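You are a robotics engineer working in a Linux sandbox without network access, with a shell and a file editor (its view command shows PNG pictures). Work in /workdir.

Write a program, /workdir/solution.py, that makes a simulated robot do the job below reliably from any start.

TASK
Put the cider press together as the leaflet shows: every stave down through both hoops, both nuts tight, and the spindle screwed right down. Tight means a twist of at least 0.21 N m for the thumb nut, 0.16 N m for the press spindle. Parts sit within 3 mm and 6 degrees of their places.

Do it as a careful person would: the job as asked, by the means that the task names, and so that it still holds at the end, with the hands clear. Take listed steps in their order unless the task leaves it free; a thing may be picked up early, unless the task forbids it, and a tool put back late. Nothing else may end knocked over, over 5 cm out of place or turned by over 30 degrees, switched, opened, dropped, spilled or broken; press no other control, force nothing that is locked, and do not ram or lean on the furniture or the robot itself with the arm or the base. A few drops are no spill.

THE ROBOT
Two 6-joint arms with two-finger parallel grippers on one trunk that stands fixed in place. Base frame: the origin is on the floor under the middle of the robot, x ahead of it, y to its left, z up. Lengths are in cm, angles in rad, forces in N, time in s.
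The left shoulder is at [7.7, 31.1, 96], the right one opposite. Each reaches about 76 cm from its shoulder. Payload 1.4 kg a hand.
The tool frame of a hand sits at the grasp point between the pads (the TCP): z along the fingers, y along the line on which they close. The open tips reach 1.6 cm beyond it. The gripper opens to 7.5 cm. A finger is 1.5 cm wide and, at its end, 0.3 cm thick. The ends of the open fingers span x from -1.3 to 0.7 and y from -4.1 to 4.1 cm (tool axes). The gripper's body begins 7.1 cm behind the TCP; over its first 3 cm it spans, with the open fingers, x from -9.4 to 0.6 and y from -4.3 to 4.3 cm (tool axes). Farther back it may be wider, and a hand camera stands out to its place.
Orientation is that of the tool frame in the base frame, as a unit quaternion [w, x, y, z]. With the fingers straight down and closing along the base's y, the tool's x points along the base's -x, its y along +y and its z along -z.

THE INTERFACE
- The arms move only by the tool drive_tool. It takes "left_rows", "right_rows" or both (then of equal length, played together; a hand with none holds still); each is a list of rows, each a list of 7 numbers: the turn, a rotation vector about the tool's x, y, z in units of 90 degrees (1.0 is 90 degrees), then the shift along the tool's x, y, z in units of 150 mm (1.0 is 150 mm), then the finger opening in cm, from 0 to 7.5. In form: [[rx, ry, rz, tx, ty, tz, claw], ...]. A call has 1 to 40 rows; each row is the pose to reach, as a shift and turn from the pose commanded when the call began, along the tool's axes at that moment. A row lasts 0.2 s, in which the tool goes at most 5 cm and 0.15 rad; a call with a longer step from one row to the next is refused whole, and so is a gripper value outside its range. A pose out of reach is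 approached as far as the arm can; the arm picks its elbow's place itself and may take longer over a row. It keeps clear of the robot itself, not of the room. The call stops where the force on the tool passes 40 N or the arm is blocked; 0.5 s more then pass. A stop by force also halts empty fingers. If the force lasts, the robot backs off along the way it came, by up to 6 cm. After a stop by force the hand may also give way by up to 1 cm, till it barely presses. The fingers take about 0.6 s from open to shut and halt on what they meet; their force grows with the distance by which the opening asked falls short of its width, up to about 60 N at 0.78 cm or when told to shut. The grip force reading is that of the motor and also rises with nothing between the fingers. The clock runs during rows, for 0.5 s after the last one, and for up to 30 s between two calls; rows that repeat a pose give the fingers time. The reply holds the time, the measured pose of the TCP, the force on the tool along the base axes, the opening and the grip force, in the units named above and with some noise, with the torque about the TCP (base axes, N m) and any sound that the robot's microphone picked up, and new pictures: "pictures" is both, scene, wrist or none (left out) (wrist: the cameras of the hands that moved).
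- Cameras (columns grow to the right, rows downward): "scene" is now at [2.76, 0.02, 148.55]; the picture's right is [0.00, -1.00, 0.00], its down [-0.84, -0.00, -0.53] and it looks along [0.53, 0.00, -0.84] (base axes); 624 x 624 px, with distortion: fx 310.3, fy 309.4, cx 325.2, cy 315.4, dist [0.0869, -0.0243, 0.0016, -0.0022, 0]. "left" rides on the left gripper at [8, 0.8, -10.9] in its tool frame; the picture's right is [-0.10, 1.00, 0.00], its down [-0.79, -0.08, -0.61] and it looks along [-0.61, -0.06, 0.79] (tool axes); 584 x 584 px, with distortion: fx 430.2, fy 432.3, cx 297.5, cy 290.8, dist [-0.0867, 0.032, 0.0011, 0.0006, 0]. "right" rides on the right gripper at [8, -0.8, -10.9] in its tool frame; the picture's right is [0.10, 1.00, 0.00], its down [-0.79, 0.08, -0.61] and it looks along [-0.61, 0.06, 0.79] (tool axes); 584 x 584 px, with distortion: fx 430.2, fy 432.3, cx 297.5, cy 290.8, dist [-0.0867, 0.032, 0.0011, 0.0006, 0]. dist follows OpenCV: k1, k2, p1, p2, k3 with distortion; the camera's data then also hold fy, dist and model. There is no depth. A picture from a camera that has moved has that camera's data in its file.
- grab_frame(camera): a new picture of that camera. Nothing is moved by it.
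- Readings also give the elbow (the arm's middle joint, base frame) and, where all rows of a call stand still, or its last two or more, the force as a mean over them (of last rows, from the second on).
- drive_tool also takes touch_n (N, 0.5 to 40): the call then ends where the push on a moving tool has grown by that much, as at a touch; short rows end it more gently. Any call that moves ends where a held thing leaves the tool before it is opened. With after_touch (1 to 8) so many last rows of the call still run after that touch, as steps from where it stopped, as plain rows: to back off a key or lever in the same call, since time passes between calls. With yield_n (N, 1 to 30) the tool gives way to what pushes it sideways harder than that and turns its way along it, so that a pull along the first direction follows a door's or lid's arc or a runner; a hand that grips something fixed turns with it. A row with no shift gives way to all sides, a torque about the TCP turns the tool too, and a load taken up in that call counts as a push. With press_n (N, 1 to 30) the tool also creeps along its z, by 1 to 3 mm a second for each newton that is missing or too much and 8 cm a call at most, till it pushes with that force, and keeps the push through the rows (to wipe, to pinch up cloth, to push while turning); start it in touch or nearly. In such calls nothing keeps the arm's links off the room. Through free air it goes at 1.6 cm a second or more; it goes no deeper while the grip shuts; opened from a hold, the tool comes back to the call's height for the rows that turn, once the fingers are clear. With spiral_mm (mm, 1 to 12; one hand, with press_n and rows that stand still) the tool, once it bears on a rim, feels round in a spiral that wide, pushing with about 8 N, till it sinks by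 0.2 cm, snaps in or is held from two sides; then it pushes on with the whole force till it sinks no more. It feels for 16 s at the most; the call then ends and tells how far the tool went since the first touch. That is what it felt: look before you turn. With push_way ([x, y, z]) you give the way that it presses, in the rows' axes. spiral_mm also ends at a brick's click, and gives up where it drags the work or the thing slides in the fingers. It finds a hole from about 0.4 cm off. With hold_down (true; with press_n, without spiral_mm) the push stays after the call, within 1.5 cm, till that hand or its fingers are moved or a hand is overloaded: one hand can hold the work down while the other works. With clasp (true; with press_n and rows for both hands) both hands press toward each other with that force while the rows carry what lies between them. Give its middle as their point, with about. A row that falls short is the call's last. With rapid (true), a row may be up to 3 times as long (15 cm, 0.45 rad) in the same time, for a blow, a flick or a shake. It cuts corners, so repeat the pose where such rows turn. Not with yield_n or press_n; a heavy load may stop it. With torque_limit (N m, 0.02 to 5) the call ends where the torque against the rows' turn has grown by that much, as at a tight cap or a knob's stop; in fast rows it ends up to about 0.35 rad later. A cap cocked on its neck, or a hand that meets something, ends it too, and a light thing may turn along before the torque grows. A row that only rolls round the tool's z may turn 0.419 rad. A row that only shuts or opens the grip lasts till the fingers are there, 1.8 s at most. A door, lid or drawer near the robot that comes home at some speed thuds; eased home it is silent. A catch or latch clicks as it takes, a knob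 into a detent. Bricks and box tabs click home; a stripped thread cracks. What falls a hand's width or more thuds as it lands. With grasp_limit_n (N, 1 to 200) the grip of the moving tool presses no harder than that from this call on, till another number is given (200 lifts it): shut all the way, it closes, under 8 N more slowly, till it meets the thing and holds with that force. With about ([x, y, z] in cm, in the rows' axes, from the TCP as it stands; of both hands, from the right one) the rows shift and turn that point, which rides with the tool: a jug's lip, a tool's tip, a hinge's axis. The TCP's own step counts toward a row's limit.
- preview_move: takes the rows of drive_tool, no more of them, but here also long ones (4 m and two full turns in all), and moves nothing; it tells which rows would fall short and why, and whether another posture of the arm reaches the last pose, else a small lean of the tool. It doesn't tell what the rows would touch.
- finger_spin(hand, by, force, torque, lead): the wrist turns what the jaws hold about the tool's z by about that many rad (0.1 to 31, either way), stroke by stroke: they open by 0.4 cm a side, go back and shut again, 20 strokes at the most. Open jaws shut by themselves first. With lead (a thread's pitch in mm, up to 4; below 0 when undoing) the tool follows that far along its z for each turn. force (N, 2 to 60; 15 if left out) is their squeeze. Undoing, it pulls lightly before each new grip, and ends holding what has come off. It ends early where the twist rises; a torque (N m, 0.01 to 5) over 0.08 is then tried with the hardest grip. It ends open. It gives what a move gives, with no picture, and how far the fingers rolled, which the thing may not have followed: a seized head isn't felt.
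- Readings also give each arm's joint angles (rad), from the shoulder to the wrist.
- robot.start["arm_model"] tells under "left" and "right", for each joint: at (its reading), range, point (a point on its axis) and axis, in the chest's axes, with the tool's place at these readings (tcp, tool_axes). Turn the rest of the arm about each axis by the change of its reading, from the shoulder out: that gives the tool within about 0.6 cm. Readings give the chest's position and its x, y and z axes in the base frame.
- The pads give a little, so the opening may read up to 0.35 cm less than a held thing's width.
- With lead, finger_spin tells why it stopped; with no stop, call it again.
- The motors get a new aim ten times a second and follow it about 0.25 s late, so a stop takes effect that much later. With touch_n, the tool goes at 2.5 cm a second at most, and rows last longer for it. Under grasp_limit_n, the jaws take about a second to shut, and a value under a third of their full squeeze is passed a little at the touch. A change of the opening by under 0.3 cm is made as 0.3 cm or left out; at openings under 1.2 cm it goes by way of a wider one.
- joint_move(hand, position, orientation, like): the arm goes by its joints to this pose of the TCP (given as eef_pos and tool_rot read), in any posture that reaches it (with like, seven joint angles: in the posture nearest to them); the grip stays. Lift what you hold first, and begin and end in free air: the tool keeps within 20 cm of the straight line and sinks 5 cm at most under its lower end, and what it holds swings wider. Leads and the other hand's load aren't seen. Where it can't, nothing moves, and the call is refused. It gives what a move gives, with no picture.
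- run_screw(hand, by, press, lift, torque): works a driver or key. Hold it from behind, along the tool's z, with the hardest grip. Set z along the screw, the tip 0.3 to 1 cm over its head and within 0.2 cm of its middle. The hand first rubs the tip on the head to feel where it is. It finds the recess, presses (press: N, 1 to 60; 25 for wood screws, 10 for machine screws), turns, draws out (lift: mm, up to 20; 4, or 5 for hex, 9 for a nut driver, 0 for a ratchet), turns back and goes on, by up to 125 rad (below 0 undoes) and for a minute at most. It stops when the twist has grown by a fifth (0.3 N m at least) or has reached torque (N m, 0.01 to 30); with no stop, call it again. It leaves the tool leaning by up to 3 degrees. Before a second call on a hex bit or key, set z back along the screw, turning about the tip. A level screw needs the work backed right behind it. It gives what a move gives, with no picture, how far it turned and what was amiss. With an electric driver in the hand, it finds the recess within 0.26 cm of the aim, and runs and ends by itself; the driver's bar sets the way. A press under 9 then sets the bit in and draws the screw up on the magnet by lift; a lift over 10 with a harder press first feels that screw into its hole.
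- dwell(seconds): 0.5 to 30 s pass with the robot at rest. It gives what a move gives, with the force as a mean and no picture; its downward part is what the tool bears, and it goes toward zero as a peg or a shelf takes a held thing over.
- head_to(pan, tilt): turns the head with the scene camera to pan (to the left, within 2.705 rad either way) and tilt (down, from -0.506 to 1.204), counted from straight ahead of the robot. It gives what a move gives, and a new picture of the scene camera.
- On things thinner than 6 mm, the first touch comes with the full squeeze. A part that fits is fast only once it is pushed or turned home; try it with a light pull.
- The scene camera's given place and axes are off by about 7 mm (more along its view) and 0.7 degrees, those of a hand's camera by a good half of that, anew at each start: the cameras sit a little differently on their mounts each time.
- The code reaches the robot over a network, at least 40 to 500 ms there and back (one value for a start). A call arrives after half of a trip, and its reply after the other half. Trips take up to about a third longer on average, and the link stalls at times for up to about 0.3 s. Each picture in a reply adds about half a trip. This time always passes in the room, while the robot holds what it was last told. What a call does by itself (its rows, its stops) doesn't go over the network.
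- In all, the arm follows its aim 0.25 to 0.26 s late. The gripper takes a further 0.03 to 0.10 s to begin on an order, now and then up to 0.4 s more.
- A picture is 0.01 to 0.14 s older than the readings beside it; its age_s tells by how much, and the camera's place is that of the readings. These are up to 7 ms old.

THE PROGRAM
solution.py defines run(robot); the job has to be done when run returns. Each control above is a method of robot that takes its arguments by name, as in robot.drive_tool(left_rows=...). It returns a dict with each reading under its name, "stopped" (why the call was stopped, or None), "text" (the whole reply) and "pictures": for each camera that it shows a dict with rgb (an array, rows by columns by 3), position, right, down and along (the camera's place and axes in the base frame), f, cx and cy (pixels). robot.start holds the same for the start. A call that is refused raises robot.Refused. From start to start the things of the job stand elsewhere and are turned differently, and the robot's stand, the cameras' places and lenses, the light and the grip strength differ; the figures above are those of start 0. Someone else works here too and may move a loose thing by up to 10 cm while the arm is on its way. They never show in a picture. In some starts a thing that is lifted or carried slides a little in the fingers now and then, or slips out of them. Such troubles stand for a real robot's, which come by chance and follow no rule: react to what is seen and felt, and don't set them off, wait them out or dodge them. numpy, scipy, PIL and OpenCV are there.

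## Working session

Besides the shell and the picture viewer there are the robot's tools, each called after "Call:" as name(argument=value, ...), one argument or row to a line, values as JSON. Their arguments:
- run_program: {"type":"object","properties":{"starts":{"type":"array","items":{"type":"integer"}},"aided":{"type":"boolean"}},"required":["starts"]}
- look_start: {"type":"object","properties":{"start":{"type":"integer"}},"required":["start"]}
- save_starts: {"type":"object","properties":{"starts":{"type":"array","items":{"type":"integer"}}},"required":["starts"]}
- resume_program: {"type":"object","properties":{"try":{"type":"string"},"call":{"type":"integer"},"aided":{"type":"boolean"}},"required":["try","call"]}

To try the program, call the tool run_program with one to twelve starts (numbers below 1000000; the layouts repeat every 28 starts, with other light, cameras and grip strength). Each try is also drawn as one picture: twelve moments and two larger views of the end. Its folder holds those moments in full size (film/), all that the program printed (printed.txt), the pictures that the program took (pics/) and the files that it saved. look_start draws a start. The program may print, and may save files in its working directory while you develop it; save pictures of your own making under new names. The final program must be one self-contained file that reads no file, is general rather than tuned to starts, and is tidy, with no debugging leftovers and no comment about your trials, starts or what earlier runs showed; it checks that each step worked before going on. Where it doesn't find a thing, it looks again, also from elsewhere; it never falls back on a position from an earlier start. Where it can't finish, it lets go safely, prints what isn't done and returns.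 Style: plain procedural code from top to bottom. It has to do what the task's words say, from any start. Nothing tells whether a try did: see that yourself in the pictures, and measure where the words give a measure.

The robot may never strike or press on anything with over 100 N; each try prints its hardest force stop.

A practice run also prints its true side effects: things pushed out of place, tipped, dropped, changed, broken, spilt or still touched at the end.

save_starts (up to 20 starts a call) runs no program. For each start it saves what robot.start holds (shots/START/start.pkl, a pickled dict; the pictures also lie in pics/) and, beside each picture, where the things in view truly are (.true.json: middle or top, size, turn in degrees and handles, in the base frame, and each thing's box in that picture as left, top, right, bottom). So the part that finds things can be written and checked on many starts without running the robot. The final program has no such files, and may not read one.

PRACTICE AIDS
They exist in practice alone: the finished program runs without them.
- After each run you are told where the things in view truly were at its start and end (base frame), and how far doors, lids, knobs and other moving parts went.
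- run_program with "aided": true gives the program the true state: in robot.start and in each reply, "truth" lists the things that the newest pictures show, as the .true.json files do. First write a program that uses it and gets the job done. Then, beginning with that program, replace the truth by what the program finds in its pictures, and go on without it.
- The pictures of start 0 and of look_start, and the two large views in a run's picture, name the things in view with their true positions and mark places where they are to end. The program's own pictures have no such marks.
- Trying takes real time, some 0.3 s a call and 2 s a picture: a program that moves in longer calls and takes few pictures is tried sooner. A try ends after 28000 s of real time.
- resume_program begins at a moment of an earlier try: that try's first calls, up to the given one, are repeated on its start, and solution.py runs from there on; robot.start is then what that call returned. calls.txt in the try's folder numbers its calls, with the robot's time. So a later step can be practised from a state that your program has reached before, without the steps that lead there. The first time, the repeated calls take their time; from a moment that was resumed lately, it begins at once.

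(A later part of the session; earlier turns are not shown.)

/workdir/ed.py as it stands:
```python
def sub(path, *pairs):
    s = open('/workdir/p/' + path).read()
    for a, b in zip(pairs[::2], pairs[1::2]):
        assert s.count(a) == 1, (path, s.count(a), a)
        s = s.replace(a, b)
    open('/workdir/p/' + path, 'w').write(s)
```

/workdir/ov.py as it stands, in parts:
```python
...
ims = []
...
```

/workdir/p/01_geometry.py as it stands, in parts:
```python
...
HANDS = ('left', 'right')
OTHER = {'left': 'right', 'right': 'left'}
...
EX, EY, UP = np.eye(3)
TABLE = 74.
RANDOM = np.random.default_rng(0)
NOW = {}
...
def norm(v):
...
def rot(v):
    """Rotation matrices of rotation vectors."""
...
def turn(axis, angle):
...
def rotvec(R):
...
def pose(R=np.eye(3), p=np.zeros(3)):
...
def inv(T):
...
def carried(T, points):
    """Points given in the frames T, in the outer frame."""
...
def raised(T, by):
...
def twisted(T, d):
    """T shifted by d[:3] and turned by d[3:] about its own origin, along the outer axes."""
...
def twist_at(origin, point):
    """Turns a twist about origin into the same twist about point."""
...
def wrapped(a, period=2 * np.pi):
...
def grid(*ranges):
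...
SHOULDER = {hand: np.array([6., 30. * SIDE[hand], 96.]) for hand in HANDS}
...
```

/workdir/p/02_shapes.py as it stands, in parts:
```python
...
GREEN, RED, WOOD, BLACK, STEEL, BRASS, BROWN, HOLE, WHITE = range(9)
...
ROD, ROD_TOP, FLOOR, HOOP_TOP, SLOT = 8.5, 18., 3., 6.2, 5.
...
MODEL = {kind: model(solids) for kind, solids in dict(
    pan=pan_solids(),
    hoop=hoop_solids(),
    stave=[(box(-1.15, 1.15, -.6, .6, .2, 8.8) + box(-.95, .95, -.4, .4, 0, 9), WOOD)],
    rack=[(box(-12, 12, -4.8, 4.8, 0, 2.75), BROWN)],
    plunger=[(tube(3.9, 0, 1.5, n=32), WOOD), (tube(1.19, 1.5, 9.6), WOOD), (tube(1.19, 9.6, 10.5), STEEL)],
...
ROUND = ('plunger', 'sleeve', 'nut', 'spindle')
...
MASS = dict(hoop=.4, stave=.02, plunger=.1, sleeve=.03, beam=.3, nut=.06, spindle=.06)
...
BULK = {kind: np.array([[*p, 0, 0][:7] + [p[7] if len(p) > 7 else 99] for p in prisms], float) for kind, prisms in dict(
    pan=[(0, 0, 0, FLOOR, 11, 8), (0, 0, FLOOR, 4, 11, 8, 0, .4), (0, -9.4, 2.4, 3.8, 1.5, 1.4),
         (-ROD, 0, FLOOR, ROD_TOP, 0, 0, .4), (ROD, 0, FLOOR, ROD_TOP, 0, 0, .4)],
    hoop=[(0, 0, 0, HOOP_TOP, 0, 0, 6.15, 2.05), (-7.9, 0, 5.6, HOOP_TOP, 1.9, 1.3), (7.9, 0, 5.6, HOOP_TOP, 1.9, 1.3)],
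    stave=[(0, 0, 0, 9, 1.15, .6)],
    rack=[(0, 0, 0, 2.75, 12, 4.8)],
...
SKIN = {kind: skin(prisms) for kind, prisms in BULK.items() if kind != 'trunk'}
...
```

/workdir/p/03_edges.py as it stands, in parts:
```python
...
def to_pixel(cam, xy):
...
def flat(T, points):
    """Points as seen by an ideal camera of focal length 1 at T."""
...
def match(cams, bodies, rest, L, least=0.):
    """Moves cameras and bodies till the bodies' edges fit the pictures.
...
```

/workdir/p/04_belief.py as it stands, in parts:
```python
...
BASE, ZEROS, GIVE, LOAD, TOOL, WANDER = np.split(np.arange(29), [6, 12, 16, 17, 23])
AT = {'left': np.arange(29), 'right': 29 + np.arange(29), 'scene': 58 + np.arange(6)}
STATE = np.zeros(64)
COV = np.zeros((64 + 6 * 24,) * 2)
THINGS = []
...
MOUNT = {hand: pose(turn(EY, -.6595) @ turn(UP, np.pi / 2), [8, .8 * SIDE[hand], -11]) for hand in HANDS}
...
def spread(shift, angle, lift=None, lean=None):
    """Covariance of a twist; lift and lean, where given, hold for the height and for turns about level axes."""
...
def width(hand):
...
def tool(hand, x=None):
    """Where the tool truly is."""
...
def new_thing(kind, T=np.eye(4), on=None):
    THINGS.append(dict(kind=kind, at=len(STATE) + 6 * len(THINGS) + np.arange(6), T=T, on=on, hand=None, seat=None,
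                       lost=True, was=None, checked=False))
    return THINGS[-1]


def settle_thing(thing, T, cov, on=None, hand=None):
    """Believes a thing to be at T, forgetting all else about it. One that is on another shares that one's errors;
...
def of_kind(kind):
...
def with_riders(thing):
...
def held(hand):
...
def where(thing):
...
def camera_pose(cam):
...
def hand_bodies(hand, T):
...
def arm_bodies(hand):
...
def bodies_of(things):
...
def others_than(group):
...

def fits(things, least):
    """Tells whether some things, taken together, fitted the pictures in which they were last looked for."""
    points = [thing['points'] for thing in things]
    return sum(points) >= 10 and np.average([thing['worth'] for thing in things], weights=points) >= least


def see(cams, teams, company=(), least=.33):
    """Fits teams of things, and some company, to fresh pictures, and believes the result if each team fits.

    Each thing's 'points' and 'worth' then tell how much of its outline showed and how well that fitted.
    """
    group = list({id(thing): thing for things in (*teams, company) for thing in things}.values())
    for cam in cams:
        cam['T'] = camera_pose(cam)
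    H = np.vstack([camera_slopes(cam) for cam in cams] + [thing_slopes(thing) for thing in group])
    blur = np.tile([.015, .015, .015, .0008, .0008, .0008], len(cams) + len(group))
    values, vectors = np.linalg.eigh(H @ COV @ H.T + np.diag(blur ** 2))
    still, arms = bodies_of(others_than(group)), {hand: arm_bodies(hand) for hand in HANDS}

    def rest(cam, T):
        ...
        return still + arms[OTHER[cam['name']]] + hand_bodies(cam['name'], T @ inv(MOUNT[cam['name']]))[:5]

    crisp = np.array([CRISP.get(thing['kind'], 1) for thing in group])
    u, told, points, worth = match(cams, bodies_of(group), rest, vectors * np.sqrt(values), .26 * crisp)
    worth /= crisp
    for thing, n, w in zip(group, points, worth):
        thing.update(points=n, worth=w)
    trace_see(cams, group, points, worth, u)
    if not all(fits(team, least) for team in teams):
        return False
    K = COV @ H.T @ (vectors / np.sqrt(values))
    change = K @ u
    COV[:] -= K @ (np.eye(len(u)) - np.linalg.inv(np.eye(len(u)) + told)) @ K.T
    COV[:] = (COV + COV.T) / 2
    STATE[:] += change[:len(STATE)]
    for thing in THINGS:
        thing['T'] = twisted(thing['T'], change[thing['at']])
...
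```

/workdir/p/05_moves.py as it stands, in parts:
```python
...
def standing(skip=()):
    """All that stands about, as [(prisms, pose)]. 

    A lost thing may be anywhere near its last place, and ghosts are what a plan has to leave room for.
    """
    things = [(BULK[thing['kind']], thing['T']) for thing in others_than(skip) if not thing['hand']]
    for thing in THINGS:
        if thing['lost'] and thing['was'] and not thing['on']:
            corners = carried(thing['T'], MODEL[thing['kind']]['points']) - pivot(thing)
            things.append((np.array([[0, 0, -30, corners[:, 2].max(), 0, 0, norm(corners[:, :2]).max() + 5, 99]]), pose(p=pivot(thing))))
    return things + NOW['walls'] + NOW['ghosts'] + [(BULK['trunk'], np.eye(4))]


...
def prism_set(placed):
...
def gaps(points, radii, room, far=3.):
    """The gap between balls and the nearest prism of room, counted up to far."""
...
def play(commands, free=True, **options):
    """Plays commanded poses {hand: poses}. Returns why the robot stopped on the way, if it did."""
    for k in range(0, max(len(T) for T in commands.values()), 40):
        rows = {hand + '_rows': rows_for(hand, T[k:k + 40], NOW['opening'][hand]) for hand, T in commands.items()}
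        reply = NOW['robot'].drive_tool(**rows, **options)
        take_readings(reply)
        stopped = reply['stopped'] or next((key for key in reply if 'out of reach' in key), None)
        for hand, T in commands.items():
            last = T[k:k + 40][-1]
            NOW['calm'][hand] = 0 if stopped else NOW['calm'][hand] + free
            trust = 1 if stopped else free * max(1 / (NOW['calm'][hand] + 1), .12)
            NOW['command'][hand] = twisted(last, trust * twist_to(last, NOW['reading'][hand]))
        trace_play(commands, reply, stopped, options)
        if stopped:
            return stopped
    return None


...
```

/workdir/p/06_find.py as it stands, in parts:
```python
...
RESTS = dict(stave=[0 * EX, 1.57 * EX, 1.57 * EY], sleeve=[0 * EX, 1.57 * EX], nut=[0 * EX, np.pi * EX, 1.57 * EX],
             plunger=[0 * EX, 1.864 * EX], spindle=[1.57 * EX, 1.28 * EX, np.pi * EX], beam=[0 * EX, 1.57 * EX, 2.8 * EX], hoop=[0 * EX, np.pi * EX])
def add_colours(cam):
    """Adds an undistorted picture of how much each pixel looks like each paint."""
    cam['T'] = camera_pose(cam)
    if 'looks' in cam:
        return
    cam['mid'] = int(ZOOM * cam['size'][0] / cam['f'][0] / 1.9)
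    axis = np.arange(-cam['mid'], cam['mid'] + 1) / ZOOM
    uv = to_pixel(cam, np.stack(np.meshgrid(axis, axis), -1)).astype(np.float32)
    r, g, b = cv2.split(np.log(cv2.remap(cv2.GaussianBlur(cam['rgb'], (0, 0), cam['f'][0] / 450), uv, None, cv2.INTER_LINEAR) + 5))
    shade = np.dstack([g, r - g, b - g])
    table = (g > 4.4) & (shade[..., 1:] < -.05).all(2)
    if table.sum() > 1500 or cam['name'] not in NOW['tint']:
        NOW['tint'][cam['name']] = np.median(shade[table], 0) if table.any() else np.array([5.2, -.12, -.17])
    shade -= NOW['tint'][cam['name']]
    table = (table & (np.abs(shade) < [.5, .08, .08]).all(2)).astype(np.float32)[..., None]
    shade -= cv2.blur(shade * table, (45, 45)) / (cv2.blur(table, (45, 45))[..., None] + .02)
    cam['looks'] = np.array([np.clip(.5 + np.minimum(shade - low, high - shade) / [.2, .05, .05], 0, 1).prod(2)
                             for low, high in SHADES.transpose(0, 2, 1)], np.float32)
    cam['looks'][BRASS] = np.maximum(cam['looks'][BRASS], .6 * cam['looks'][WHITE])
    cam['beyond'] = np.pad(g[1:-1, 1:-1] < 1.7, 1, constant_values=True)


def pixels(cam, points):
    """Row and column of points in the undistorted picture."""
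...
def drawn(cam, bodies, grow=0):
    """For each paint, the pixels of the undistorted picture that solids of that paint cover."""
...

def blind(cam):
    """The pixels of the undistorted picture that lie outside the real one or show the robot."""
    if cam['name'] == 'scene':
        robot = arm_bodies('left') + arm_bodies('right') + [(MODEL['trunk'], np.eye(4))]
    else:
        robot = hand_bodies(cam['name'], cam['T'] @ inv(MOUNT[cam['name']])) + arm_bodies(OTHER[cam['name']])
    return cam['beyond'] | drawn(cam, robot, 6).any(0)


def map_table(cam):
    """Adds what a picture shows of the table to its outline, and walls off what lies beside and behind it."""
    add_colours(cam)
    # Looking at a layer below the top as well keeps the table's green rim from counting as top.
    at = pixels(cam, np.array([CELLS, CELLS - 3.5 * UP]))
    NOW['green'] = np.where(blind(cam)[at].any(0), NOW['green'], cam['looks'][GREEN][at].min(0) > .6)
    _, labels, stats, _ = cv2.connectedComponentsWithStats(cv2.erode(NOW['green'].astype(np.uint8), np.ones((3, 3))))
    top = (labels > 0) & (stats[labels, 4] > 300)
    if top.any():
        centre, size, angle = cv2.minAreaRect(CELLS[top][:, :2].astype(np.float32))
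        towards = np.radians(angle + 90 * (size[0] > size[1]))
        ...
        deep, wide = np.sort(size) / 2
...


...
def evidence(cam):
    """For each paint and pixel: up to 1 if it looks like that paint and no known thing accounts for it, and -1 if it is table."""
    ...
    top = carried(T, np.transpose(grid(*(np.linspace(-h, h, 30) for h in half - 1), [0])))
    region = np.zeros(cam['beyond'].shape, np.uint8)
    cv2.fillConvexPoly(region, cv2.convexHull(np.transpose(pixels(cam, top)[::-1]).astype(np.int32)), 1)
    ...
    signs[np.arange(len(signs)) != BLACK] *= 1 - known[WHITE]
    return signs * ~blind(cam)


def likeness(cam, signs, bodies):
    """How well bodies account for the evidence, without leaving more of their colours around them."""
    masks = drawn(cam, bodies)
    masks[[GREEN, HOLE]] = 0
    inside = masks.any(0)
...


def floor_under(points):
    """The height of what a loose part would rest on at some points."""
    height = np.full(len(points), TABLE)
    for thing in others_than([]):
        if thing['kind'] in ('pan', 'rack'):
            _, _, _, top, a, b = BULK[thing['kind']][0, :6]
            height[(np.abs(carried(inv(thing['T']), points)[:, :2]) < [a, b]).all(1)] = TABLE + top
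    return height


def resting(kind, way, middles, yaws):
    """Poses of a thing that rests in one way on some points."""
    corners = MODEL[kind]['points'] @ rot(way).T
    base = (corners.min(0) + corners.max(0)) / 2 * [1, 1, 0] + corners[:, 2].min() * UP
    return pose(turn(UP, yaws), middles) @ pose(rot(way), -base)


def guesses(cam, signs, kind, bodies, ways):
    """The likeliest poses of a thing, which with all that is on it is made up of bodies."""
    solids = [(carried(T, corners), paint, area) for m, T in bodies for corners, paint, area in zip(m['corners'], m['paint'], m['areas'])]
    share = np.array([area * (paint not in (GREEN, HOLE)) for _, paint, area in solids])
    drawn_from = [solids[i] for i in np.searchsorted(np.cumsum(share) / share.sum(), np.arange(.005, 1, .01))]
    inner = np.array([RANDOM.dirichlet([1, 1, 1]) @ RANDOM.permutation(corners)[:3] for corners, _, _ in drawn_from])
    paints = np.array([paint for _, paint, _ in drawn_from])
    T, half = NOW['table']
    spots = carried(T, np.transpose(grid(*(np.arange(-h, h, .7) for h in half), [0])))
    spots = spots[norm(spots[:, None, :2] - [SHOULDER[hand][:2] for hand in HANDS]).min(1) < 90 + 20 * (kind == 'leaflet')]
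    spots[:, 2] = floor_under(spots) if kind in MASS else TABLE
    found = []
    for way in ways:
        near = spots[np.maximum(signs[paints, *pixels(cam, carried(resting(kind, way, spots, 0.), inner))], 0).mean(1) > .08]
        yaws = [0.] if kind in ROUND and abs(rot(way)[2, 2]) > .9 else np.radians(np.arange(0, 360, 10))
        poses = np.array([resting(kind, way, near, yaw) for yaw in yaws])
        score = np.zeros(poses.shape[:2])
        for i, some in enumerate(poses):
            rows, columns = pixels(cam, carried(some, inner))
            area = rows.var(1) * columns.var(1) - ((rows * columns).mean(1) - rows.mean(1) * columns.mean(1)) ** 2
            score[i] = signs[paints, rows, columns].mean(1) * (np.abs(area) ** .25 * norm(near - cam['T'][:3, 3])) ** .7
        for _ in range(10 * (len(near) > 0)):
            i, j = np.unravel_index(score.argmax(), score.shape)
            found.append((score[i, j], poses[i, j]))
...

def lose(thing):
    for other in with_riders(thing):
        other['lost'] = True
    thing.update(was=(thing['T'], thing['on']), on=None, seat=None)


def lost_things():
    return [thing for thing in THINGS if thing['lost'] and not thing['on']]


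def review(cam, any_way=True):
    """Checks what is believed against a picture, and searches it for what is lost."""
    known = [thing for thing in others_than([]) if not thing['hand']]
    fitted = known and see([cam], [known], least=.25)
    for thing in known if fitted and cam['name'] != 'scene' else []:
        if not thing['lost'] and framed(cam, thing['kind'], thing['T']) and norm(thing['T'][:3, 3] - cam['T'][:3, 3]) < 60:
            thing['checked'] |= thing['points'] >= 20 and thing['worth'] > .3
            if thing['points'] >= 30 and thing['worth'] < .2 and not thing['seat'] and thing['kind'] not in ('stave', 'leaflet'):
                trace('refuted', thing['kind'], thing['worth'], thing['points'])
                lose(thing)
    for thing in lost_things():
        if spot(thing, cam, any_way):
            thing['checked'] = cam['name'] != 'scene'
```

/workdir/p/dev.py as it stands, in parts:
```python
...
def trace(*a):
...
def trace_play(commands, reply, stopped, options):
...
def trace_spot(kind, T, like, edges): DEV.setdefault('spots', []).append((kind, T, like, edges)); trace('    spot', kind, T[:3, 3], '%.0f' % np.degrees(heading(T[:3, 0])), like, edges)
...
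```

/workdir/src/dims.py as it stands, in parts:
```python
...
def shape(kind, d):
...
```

```bash
cd /workdir && awk '/^\[145 /{f=1} /^\[176 /{f=0} f' runs/023_start5/out.txt | grep -v '  spot' | cut -c1-230 | head -50; awk '/^\[311 /{f=1} f' runs/023_start5/out.txt | head -5 | cut -c1-300; python ov.py 023_start2 .48 118 119 126
```

```text
[145 335]   see51 l+r sta:123/0.44 pan:833/0.34 hoo:2235/0.60 sta:162/0.50 |u|=4.2
[145 335]     truth-belief stave [1.15 -0.25 0.10] tilt 0 pan [-1.71 -0.26 0.18]
[145 335] SEATED stave True (0.06 0.02 0.00)
[145 335] PLAN stave left 0.81 1.20 0.00 52.41
[147 343]   see52 l sta:31/0.31 rac:16/0.74 sta:135/0.65 sta:114/0.40 sta:127/0.47 sta:52/0.50 sta:96/0.33 |u|=1.2
[147 343]   see53 l sta:31/0.32 rac:16/0.73 sta:135/0.65 sta:114/0.40 sta:128/0.47 sta:52/0.50 sta:96/0.33 |u|=1.1
[149 348]   see54 l lea:80/0.16 pan:227/0.41 rac:200/0.71 sta:27/0.27 sta:10/0.09 sta:32/0.46 sta:20/0.43 sta:58/0.49 sta:75/0.47 sta:66/0.46 sta:77/0.46 sta:69/0.43 hoo:481/0.50 bea:146/0.55 blo:51/0.58 spi:38/0.54 |u|=3.9
[151 355]   see55 l lea:0/0.00 rac:93/0.59 sta:42/0.47 sta:94/0.57 sta:118/0.39 sta:71/0.48 bea:71/0.76 |u|=1.6
[151 355]   see56 l sta:90/0.37 rac:79/0.69 sta:42/0.47 sta:94/0.57 sta:118/0.39 sta:71/0.48 bea:71/0.76 |u|=0.9
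[151 355]     truth-belief stave [1.80 -0.25 0.03] tilt 0 pan [-1.59 -0.17 0.16]
[151 355] PLAN stave left 0.81 1.20 0.00 52.40
[153 359]   see57 l sta:29/0.32 rac:16/0.74 sta:133/0.65 sta:117/0.40 sta:131/0.47 sta:51/0.49 sta:96/0.34 |u|=1.0
[153 359]   see58 l sta:29/0.32 rac:16/0.74 sta:133/0.65 sta:118/0.40 sta:131/0.47 sta:51/0.49 sta:96/0.34 |u|=0.9
[155 364]   see59 l lea:82/0.10 pan:232/0.42 rac:198/0.71 sta:25/0.29 sta:11/0.11 sta:33/0.46 sta:20/0.45 sta:58/0.50 sta:75/0.46 sta:66/0.48 sta:77/0.47 sta:69/0.42 hoo:503/0.50 bea:147/0.63 blo:53/0.59 spi:43/0.49 |u|=2.2
[157 369]   see60 l lea:0/0.00 rac:86/0.63 sta:82/0.50 sta:33/0.56 sta:118/0.45 sta:100/0.43 sta:95/0.47 bea:118/0.72 |u|=0.9
[157 369]   see61 l sta:72/0.36 rac:80/0.68 sta:82/0.50 sta:33/0.56 sta:118/0.45 sta:100/0.43 sta:95/0.47 bea:118/0.72 |u|=0.5
[157 369]     truth-belief stave [1.83 -0.22 0.02] tilt 0 pan [-1.57 -0.16 0.15]
[157 369] PLAN stave left 0.81 1.20 0.00 52.41
[159 373]   see62 l sta:29/0.32 rac:17/0.69 sta:133/0.67 sta:117/0.42 sta:129/0.47 sta:51/0.48 sta:95/0.34 |u|=0.7
[159 373]   see63 l sta:29/0.32 rac:17/0.68 sta:133/0.66 sta:118/0.42 sta:129/0.47 sta:51/0.48 sta:95/0.34 |u|=0.7
[161 379]   see64 l lea:102/0.26 pan:276/0.36 rac:208/0.69 sta:35/0.33 sta:17/0.38 sta:33/0.43 sta:34/0.35 sta:50/0.50 sta:71/0.40 sta:60/0.39 sta:75/0.42 sta:74/0.37 hoo:674/0.46 bea:120/0.56 blo:36/0.48 spi:44/0.58 |u|=1.5
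[163 381]   see65 l lea:168/0.39 pan:120/0.38 rac:220/0.70 sta:78/0.44 sta:58/0.46 sta:40/0.46 sta:93/0.46 sta:73/0.51 sta:99/0.44 sta:68/0.33 bea:117/0.54 blo:28/0.40 spi:13/0.30 |u|=3.7
[166 392]   see66 s lea:178/0.50 pan:248/0.39 rac:89/0.67 sta:27/0.31 sta:24/0.36 sta:28/0.32 sta:25/0.20 sta:28/0.33 sta:28/0.38 sta:28/0.35 sta:28/0.34 sta:28/0.36 hoo:673/0.35 bea:95/0.41 plu:72/0.58 blo:35/0.49 spi:27/0.75 sle
[167 395]   see67 s lea:215/0.41 pan:256/0.39 rac:126/0.69 sta:34/0.36 sta:25/0.35 sta:38/0.39 sta:28/0.25 sta:40/0.36 sta:41/0.40 sta:41/0.42 sta:42/0.32 sta:44/0.38 hoo:763/0.40 bea:129/0.58 plu:58/0.51 blo:46/0.56 spi:36/0.89 s
[167 395]   see68 s sta:20/0.33 lea:215/0.41 pan:258/0.39 rac:126/0.69 sta:34/0.36 sta:25/0.34 sta:38/0.39 sta:28/0.25 sta:40/0.36 sta:41/0.41 sta:41/0.42 sta:42/0.33 sta:44/0.38 hoo:763/0.40 bea:129/0.58 plu:58/0.51 blo:46/0.55 s
[167 395]     truth-belief stave [-2.68 -3.32 4.50] tilt 0 pan [-2.59 0.05 0.14]
[167 395] PLAN stave left 0.80 1.20 0.00 49.90
[169 399]   see69 l sta:30/0.31 rac:17/0.50 sta:137/0.65 sta:130/0.37 sta:115/0.40 sta:94/0.27 sta:73/0.37 |u|=1.7
[169 399]   see70 l sta:30/0.31 rac:17/0.52 sta:137/0.64 sta:130/0.37 sta:115/0.40 sta:94/0.27 sta:73/0.37 |u|=1.2
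[171 405]   see71 l lea:119/0.24 pan:220/0.41 rac:209/0.71 sta:57/0.40 sta:57/0.49 sta:3/0.35 sta:64/0.46 sta:77/0.48 sta:69/0.45 sta:60/0.39 sta:73/0.00 hoo:496/0.50 bea:95/0.67 plu:17/0.54 blo:63/0.55 spi:46/0.55 sle:12/0.71 sle
[173 410]   see72 l lea:0/0.00 rac:114/0.60 sta:114/0.48 sta:116/0.44 sta:120/0.44 sta:94/0.44 sta:71/0.46 sta:27/0.01 bea:174/0.70 |u|=1.1
[173 410]   see73 l sta:30/0.49 rac:114/0.60 sta:114/0.48 sta:116/0.44 sta:120/0.44 sta:94/0.44 sta:71/0.47 sta:24/0.01 bea:174/0.70 |u|=0.8
[173 410]     truth-belief stave [-2.26 -7.18 4.50] tilt 0 pan [-2.58 0.06 0.13]
[173 410] PLAN stave left 0.75 1.20 0.00 29.90
[175 413]   see74 l sta:95/0.40 rac:107/0.66 sta:83/0.46 sta:143/0.47 sta:99/0.39 sta:75/0.36 sta:42/0.38 |u|=1.4
[175 413]     truth-belief stave [0.48 -0.06 0.02] tilt 0 pan [-2.58 0.07 0.13]
[311 645]   see105 l+r sta:109/0.40 pan:466/0.43 hoo:1546/0.59 sta:129/0.47 sta:153/0.48 sta:161/0.44 sta:182/0.55 sta:94/0.39 sta:163/0.54 sta:156/0.39 |u|=3.5
[311 645]     truth-belief stave [0.32 0.04 0.05] tilt 0 pan [-2.50 0.06 0.13]
[311 645] SEATED stave True (0.02 0.02 0.00)
[311 645] TROUBLE Traceback (most recent call last):
  File "solution.py", line 2118, in run
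```

View /workdir/v/a.png

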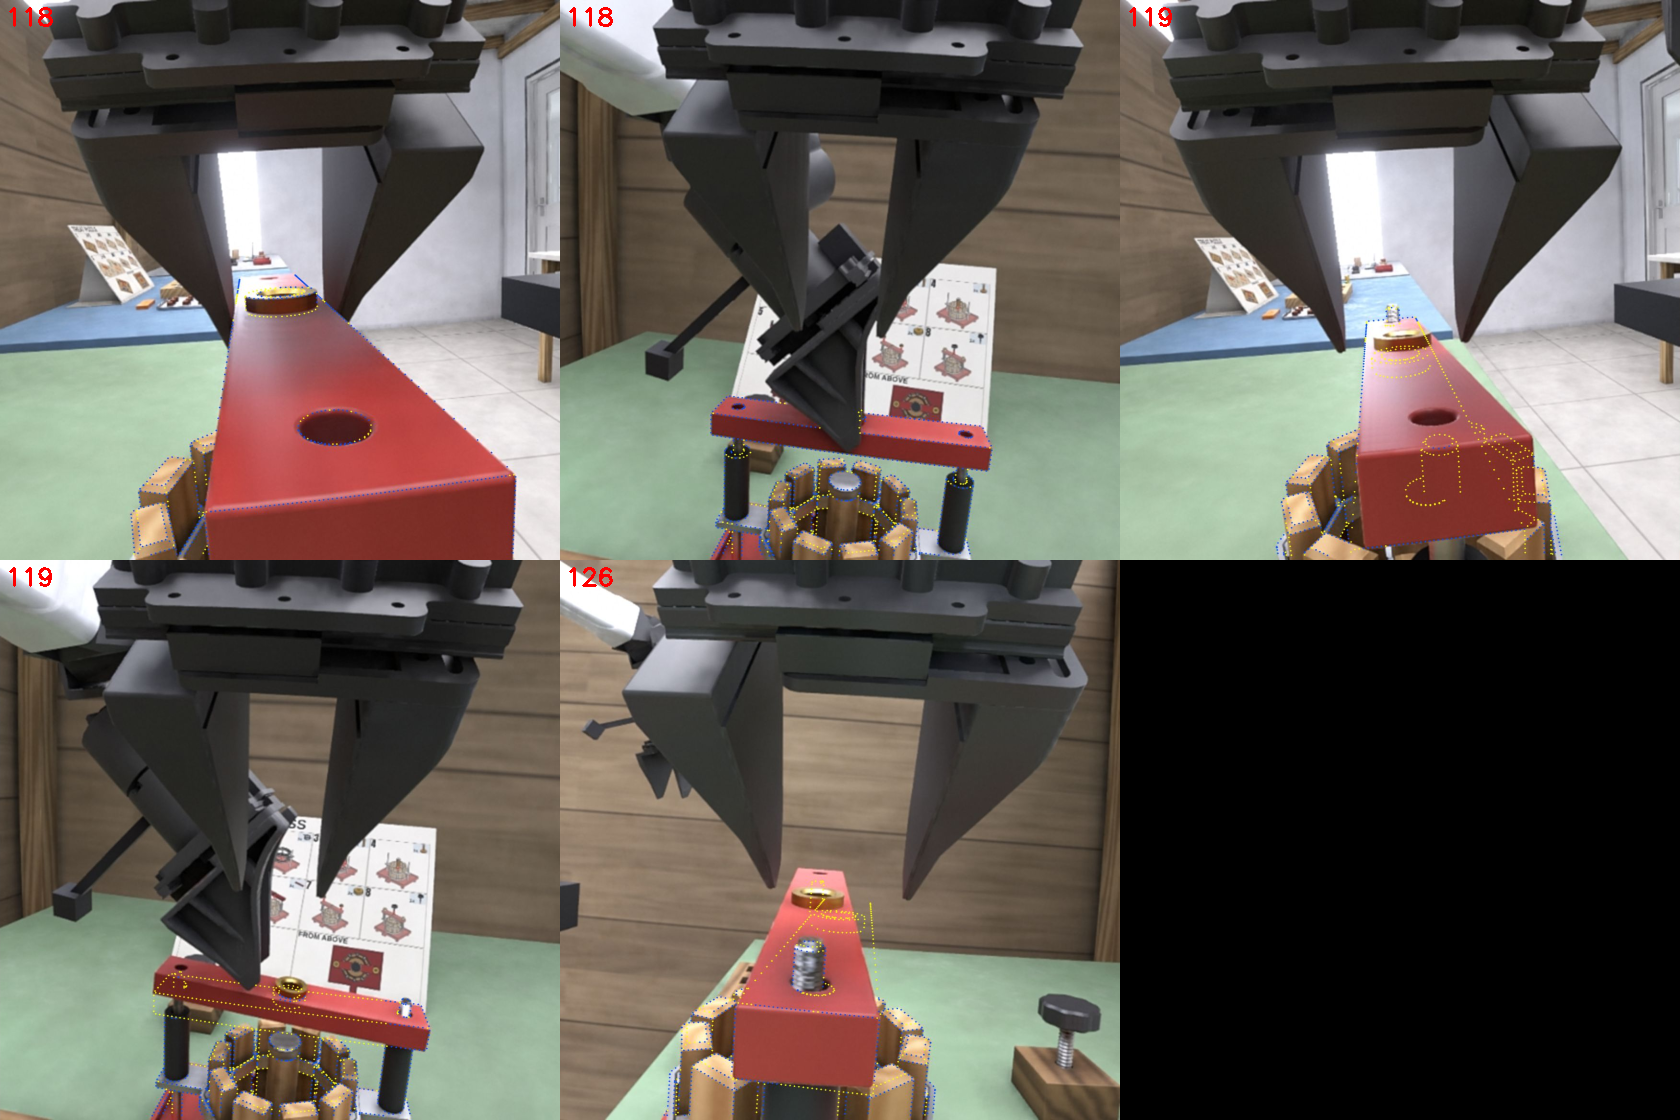

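```bash
cd /workdir && cp -r p p_023
python - <<'E'
from ed import sub
sub('04_belief.py',
"""lost=True, was=None, checked=False))""", """lost=True, was=None, checked=False, fails=0))""",
'''def see(cams, teams, company=(), least=.33):
    """Fits teams of things, and some company, to fresh pictures, and believes the result if each team fits.
''', '''def see(cams, teams, company=()):
    """Fits teams [(things, least worth)], and some company, to fresh pictures, and believes the result if each team fits.
''',
"""for things in (*teams, company) for thing in things}""", """for things, _ in [*teams, (company, 0)] for thing in things}""",
"""    if not all(fits(team, least) for team in teams):""", """    if not all(fits(*team) for team in teams):""",
'''def fits(things, least):''', '''def lose(thing):
    for other in with_riders(thing):
        other['lost'] = True
    thing.update(was=(thing['T'], thing['on']), on=None, seat=None)


def lost_things():
    return [thing for thing in THINGS if thing['lost'] and not thing['on']]


def set_load(hand, mass):
    at = AT[hand][LOAD]
    COV[at], COV[:, at] = 0, 0
    STATE[at], COV[at, at] = mass, (mass / 2) ** 2


def check_loads():
    """Breaks off the work if a part has slipped out of a hand; that part is then lost somewhere below it."""
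    for hand in HANDS:
        thing = held(hand)
        if thing and NOW['opening'][hand] == 0 and width(hand) < thing['across'] - .6:
            low = carried(where(thing), SKIN[thing['kind']])[:, 2].min()
            settle_thing(thing, raised(where(thing), TABLE - low), spread(1., .1))
            lose(thing)
            set_load(hand, 0.)
            trace('SLIPPED', thing['kind'], thing['T'][:3, 3], low - TABLE, width(hand))
            raise InterruptedError('the ' + thing['kind'] + ' has slipped out')


def fits(things, least):''')
sub('05_moves.py',
"""        trace_play(commands, reply, stopped, options)
""", """        trace_play(commands, reply, stopped, options)
        check_loads()
""",
'''as [(prisms, pose)]. \n''', '''as [(prisms, pose)].\n''')
E
python - <<'E'
s = open('/workdir/p/06_find.py').read()
i = s.index('def floor_under')
s = s[:i] + '''def floor_under(points):
    """The height of what a loose part would rest on at some points."""
    height = np.full(len(points), TABLE)
    for thing in others_than([]):
        if thing['kind'] in ('pan', 'rack'):
            _, _, _, top, a, b = BULK[thing['kind']][0, :6]
            height[(np.abs(carried(inv(thing['T']), points)[:, :2]) < [a, b]).all(1)] = TABLE + top
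    return height


def resting(kind, way, middles, yaws):
    """Poses of a thing that rests in one way on some points."""
    corners = MODEL[kind]['points'] @ rot(way).T
    base = (corners.min(0) + corners.max(0)) / 2 * [1, 1, 0] + corners[:, 2].min() * UP
    return pose(turn(UP, yaws), middles) @ pose(rot(way), -base)


def known_room():
    return prism_set([(BULK[thing['kind']], thing['T']) for thing in others_than([]) if not thing['hand']] + NOW['walls'])


def landing_spots(kind, propped):
    """The points on which a thing may rest freely, or those on which it may stand while it leans on another."""
    T, half = NOW['table']
    spots = carried(T, np.transpose(grid(*(np.arange(-h, h, .7 + .3 * propped) for h in half), [0])))
    spots = spots[norm(spots[:, None, :2] - [SHOULDER[hand][:2] for hand in HANDS]).min(1) < 90 + 20 * (kind == 'leaflet')]
    if propped:
        spots = np.concatenate([spots + high * UP for high in (0, FLOOR, 6, FLOOR + HOOP_TOP)])
        return spots[np.abs(gaps(spots + UP, 0., known_room(), 9.) + .5) < np.ptp(SKIN[kind], axis=0).max() / 2 + 1]
    spots[:, 2] = floor_under(spots) if kind in MASS else TABLE
    return spots


def guesses(cams, kind, bodies, ways, spots):
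    """The likeliest poses of a thing, which with all that is on it is made up of bodies."""
    solids = [(carried(T, corners), paint, area) for m, T in bodies for corners, paint, area in zip(m['corners'], m['paint'], m['areas'])]
    share = np.array([area * (paint not in (GREEN, HOLE)) for _, paint, area in solids])
    drawn_from = [solids[i] for i in np.searchsorted(np.cumsum(share) / share.sum(), np.arange(.005, 1, .01))]
    inner = np.array([RANDOM.dirichlet([1, 1, 1]) @ RANDOM.permutation(corners)[:3] for corners, _, _ in drawn_from])
    paints = np.array([paint for _, paint, _ in drawn_from])
    found = []
    for way in ways:
        points = carried(resting(kind, way, spots, 0.), inner[::2])
        backing = np.mean([np.maximum(cam['signs'][paints[::2], *pixels(cam, points)], 0).mean(1) for cam in cams], 0)
        near = spots[np.argsort(-backing)[:min(np.sum(backing > .08), 4000 // len(ways))]]
        yaws = [0.] if kind in ROUND and abs(rot(way)[2, 2]) > .99 else np.radians(np.arange(0, 360, 10))
        poses = np.array([resting(kind, way, near, yaw) for yaw in yaws])
        score = np.zeros(poses.shape[:2])
        for cam in cams:
            for i, some in enumerate(poses):
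                rows, columns = pixels(cam, carried(some, inner))
                area = rows.var(1) * columns.var(1) - ((rows * columns).mean(1) - rows.mean(1) * columns.mean(1)) ** 2
                score[i] += cam['signs'][paints, rows, columns].mean(1) * (np.abs(area) ** .25 * norm(near - cam['T'][:3, 3])) ** .7
        for _ in range(10 * (len(near) > 0)):
            i, j = np.unravel_index(score.argmax(), score.shape)
            found.append((score[i, j], poses[i, j]))
            score[np.ix_(np.abs(wrapped(np.subtract(yaws, yaws[i]))) < .6, norm(near - near[j]) < 3)] = -1
    found.sort(key=lambda item: -item[0])
    return [T for score, T in found[:12] if score > .5 * found[0][0]]


def framed(cam, kind, T):
    """Tells whether nearly all of a thing lies inside a picture."""
    uv = to_pixel(cam, flat(cam['T'], carried(T, SKIN[kind])))
    return ((uv > 8) & (uv < cam['size'] - 8)).all(1).mean() > (.3 if kind == 'leaflet' else .9)


def spot(thing, cams, any_way):
    """Searches pictures for a lost thing with all that is on it, and tells whether it was found.

    With any_way a part may have fallen over, or lean on something.
    """
    kind, group = thing['kind'], with_riders(thing)
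    own = [(MODEL[other['kind']], inv(thing['T']) @ other['T']) for other in group]
    for cam in cams:
        cam['signs'] = evidence(cam)
    trace_views(thing, cams, any_way)
    ways = RESTS.get(kind, [0 * EX])[:None if any_way else 1]
    starts = [(T, None, False) for T in guesses(cams, kind, own, ways, landing_spots(kind, False))]
    starts += [(raised(block['T'], .55), block, False) for block in of_kind('block') if kind == 'spindle' and not block['lost']]
    starts += [(*thing['was'], False)] if thing['was'] else []
    if any_way and kind in MASS:
        leans = [rotvec(turn(axis, angle) @ rot(way)) for way in ways for axis in (EX, EY) for angle in (-.6, -.25, .25, .6)]
        starts += [(T, None, True) for T in guesses(cams, kind, own, ways + leans, landing_spots(kind, True))]
        starts += [(*thing['was'], True)] if thing['was'] else []
    rest, room, best = bodies_of(others_than([])), known_room(), (.55, None, None, None)
    for start, on, propped in starts:
        bodies = [(m, start @ T) for m, T in own]
        middle, leeway = carried(start, [MODEL[kind]['middle']])[0], spread(.6, .12, *((.6, .12) if propped else (.1, .01)))
        L = np.vstack([np.zeros((6 * len(cams), 6))] + [twist_at(middle, T[:3, 3]) @ np.sqrt(leeway) for _, T in bodies])
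        u, _, points, worth = match(cams, bodies, lambda cam, T: rest, L)
        T = twisted(start, L[6 * len(cams):][:6] @ u)
        likes = [likeness(cam, [(m, T @ D) for m, D in own]) for cam in cams if framed(cam, kind, T)]
        like, edges = np.mean(likes or [0]), points @ worth / max(points.sum(), 1)
        outside = carried(T, SKIN[kind])
        gap = gaps(outside, 0., room).min()
        possible = not any_way or on or gap > -.8 and outside[:, 2].min() > TABLE - .6 and (gap < .8 or not propped)
        trace_spot(kind, T, like, edges, propped, gap, possible)
        if possible and min(like, edges) > .2 and like + edges - .1 * propped > best[0]:
            best = like + edges - .1 * propped, T, on, propped
    _, T, on, propped = best
    if T is not None:
        for other, (_, D) in zip(group, own):
            if other is not thing:
                settle_thing(other, T @ D, spread(.06, .01, .02), other['on'])
            elif propped:
                settle_thing(thing, T, spread(.5, .08), on)
            else:
                settle_thing(thing, T, spread(.06, .01) if on else spread(1.5, .05, .1 * any_way, .03 * any_way), on)
        see(cams[-1:], [], group + others_than(group))
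        thing['checked'] = cams[-1]['name'] != 'scene'
    return T is not None


def review(cam):
    """Checks what is believed against a fresh picture, and makes that picture ready to be searched."""
    known = [thing for thing in others_than([]) if not thing['hand']]
    fitted = known and see([cam], [(known, .25)])
    for thing in known if fitted and cam['name'] != 'scene' else []:
        if not thing['lost'] and framed(cam, thing['kind'], thing['T']) and norm(thing['T'][:3, 3] - cam['T'][:3, 3]) < 60:
            thing['checked'] |= thing['points'] >= 20 and thing['worth'] > .3
            if thing['points'] >= 30 and thing['worth'] < (.08 if thing['on'] else .2) and not thing['seat'] and thing['kind'] != 'leaflet':
                trace('refuted', thing['kind'], thing['worth'], thing['points'])
                lose(thing)
    add_colours(cam)
    return cam
'''
open('/workdir/p/06_find.py', 'w').write(s)
from ed import sub
sub('06_find.py',
"""    cam['T'] = camera_pose(cam)
    if 'looks' in cam:
        return
    cam['mid']""", """    cam['T'] = camera_pose(cam)
    cam['mid']""",
"""    cam['beyond'] = np.pad(g[1:-1, 1:-1] < 1.7, 1, constant_values=True)
""", """    if cam['name'] == 'scene':
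        robot = arm_bodies('left') + arm_bodies('right') + [(MODEL['trunk'], np.eye(4))]
    else:
        robot = hand_bodies(cam['name'], tool(cam['name'])) + arm_bodies(OTHER[cam['name']])
    cam['blind'] = np.pad(g[1:-1, 1:-1] < 1.7, 1, constant_values=True) | drawn(cam, robot, 6).any(0)
""",
'''    """Adds an undistorted picture of how much each pixel looks like each paint."""''',
'''    """Adds undistorted pictures of how much each pixel looks like each paint, and of where it shows nothing or the robot."""''',
'''def blind(cam):
    """The pixels of the undistorted picture that lie outside the real one or show the robot."""
    if cam['name'] == 'scene':
        robot = arm_bodies('left') + arm_bodies('right') + [(MODEL['trunk'], np.eye(4))]
    else:
        robot = hand_bodies(cam['name'], cam['T'] @ inv(MOUNT[cam['name']])) + arm_bodies(OTHER[cam['name']])
    return cam['beyond'] | drawn(cam, robot, 6).any(0)


''', '',
"blind(cam)[at]", "cam['blind'][at]",
"region = np.zeros(cam['beyond'].shape", "region = np.zeros(cam['blind'].shape",
"signs * ~blind(cam)", "signs * ~cam['blind']",
"def likeness(cam, signs, bodies):", "def likeness(cam, bodies):",
"    masks = drawn(cam, bodies)\n    masks[[GREEN, HOLE]] = 0", "    masks, signs = drawn(cam, bodies), cam['signs']\n    masks[[GREEN, HOLE]] = 0")
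E
cat off.py; cat p/x5.py
```

```text
# offline harness: from off import * ; load(k) -> list of cams with readings
import os, sys, glob
os.chdir('/workdir/f')
exec(''.join(open(f).read() for f in sorted(glob.glob('/workdir/p/0*.py'))) + open('/workdir/p/dev.py').read())
os.chdir('/workdir')
DEV['save'] = False
class Rob: pass
def load(k):
    L = pickle.load(open(f'/workdir/d/{k}.pkl', 'rb')); r = Rob(); r.start = L[0]['reply']; begin(r); DEV['log'] = L
    for h in HANDS: MOUNT[h] = MOUNT0[h]
    return L
MOUNT0 = dict(MOUNT)
def view(e):
    take_readings(e['reply']); cam = camera(e['name'], e['picture']); cam['T'] = camera_pose(cam); DEV['last_truth'] = e['truth']; return cam
def unbend(cam, uv):
    K = np.array([[cam['f'][0], 0, cam['c'][0]], [0, cam['f'][1], cam['c'][1]], [0, 0, 1]])
    return cv2.undistortPoints(np.asarray(uv, float).reshape(-1, 1, 2), K, np.array(cam['dist'], float))[:, 0]
def ground(cam, uv, z=74.):
    d = np.c_[unbend(cam, uv), np.ones(len(uv))] @ cam['T'][:3, :3].T
    return cam['T'][:3, 3] + d * (z - cam['T'][2, 3]) / d[:, 2:]
def true_things(L):
    out = {}
    for e in L:
        for t in e['truth']:
            kind = NAMES.get(t['name'], 'block' if t['name'] == 'spindle holder' else t['name'])
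            out[kind, round(t['centre'][0]), round(t['centre'][1])] = kind, t
    res = []
    for kind, t in out.values():
        R = turn(UP, np.radians(t['yaw'])); res.append((kind, pose(R, np.array(t['centre']) - R @ dict(MIDDLE, block=[0, 0, 1.65]).get(kind, [0, 0, 0])), t))
    st = [T for k, T, _ in res if k == 'stave']
    if len(st) == 10: res.append(('rack', pose(st[0][:3, :3], np.r_[np.mean([T[:2, 3] for T in st], 0), 74]), None))
    return res
def state(hand, t, seat, tag):
    r = NOW['reply']; trace(tag, misfit(t, seat), 'F', r[hand + '_wrist_force'], 'M', r[hand + '_ft_torque'], 'w', width(hand), r['stopped'])
def run(robot):
    robot = Spy(robot); restore(robot, '/workdir/runs/018_start22/snap_tight.pkl')
    pan = of_kind('pan')[0]
    t, seat = of_kind('spindle')[0], dict(on=pan, T=pose(p=[0, 0, 13.5])); kind = 'spindle'; th = THREAD[kind]
    for _ in range(3):
        if t['lost']:
            review(look_at(pivot(t) + np.r_[np.eye(3), -np.eye(3)] * [8, 8, 0], [30, 38]), False); trace('found', t['lost'], t['T'][:3, 3])
        plan = best_plan(t, alike(kind, seat_pose(seat)), CLEAR[kind], drops=(th['start'],))
        trace('PLAN', plan and (plan['hand'], plan['worth'], plan['across'], np.degrees(np.arccos(-plan['grip'][2, 2]))))
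        if not t['lost'] and take(t, plan): break
    hand = t['hand']; snapshot('taken')
    ok = fit_in(t, plan, seat); trace('FIT', ok); snapshot('fit')
    if not ok: return
    for k in range(8):
        glide(hand, raised(aimed(hand), -.25), .15, free=False); state(hand, t, seat, 'lower')
        if NOW['reply'][hand + '_wrist_force'][2] > 7: break
    COV[AT[hand][WANDER], AT[hand][WANDER]] += np.repeat([.1, .004], 3) ** 2
    see_held(hand, [snap(h) for h in HANDS]); state(hand, t, seat, 'contact'); snapshot('contact')
    h = misfit(t, seat)[1]
    glide(hand, raised(aimed(hand), .25 + .1), .15, free=False)
    start_thread(t, seat)
    let_go(hand, raised(seat_pose(seat), h), spread(.03, .005, .15), pan); snapshot('started')
    plan = stroke_plan(t, seat); hand, half = plan['hand'], plan['half']; trace('STROKE', hand, np.degrees(2 * half), np.degrees(plan['tilt']))
    def centre(h): return seat_pose(seat)[:3, 3] + (th['wheel'] + h) * UP
    def grip(h): return backed(pose(plan['R'], centre(h)), 1.)
    trace('travel', travel(hand, backed(grip(h), 4), th['across'] + 1.6, then=swung(grip(h), centre(h), np.linspace(-half, half, 6))))
    h = gauge(hand, t, seat); state(hand, t, seat, 'gauge')
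    glide(hand, grip(h + .2), 1.); at = 0
    for k in range(20):
        NOW['opening'][hand] = th['across'] + 1.6
        swing(hand, grip(h + .2), centre(h), at, half, .2, pace=.3); at = -half
        if k % 2 == 0: h = gauge(hand, t, seat); state(hand, t, seat, 'gauge')
        if h < .1: break
        NOW['opening'][hand] = 0.; sink = th['pitch'] * half / np.pi
        stopped = swing(hand, grip(h), centre(h), half, -half, sink, pace=.22, free=False, grasp_limit_n=15); state(hand, t, seat, 'turn')
        h -= sink
        if NOW['reply'][hand + '_ft_torque'][2] > .2: break
    snapshot('down')
```

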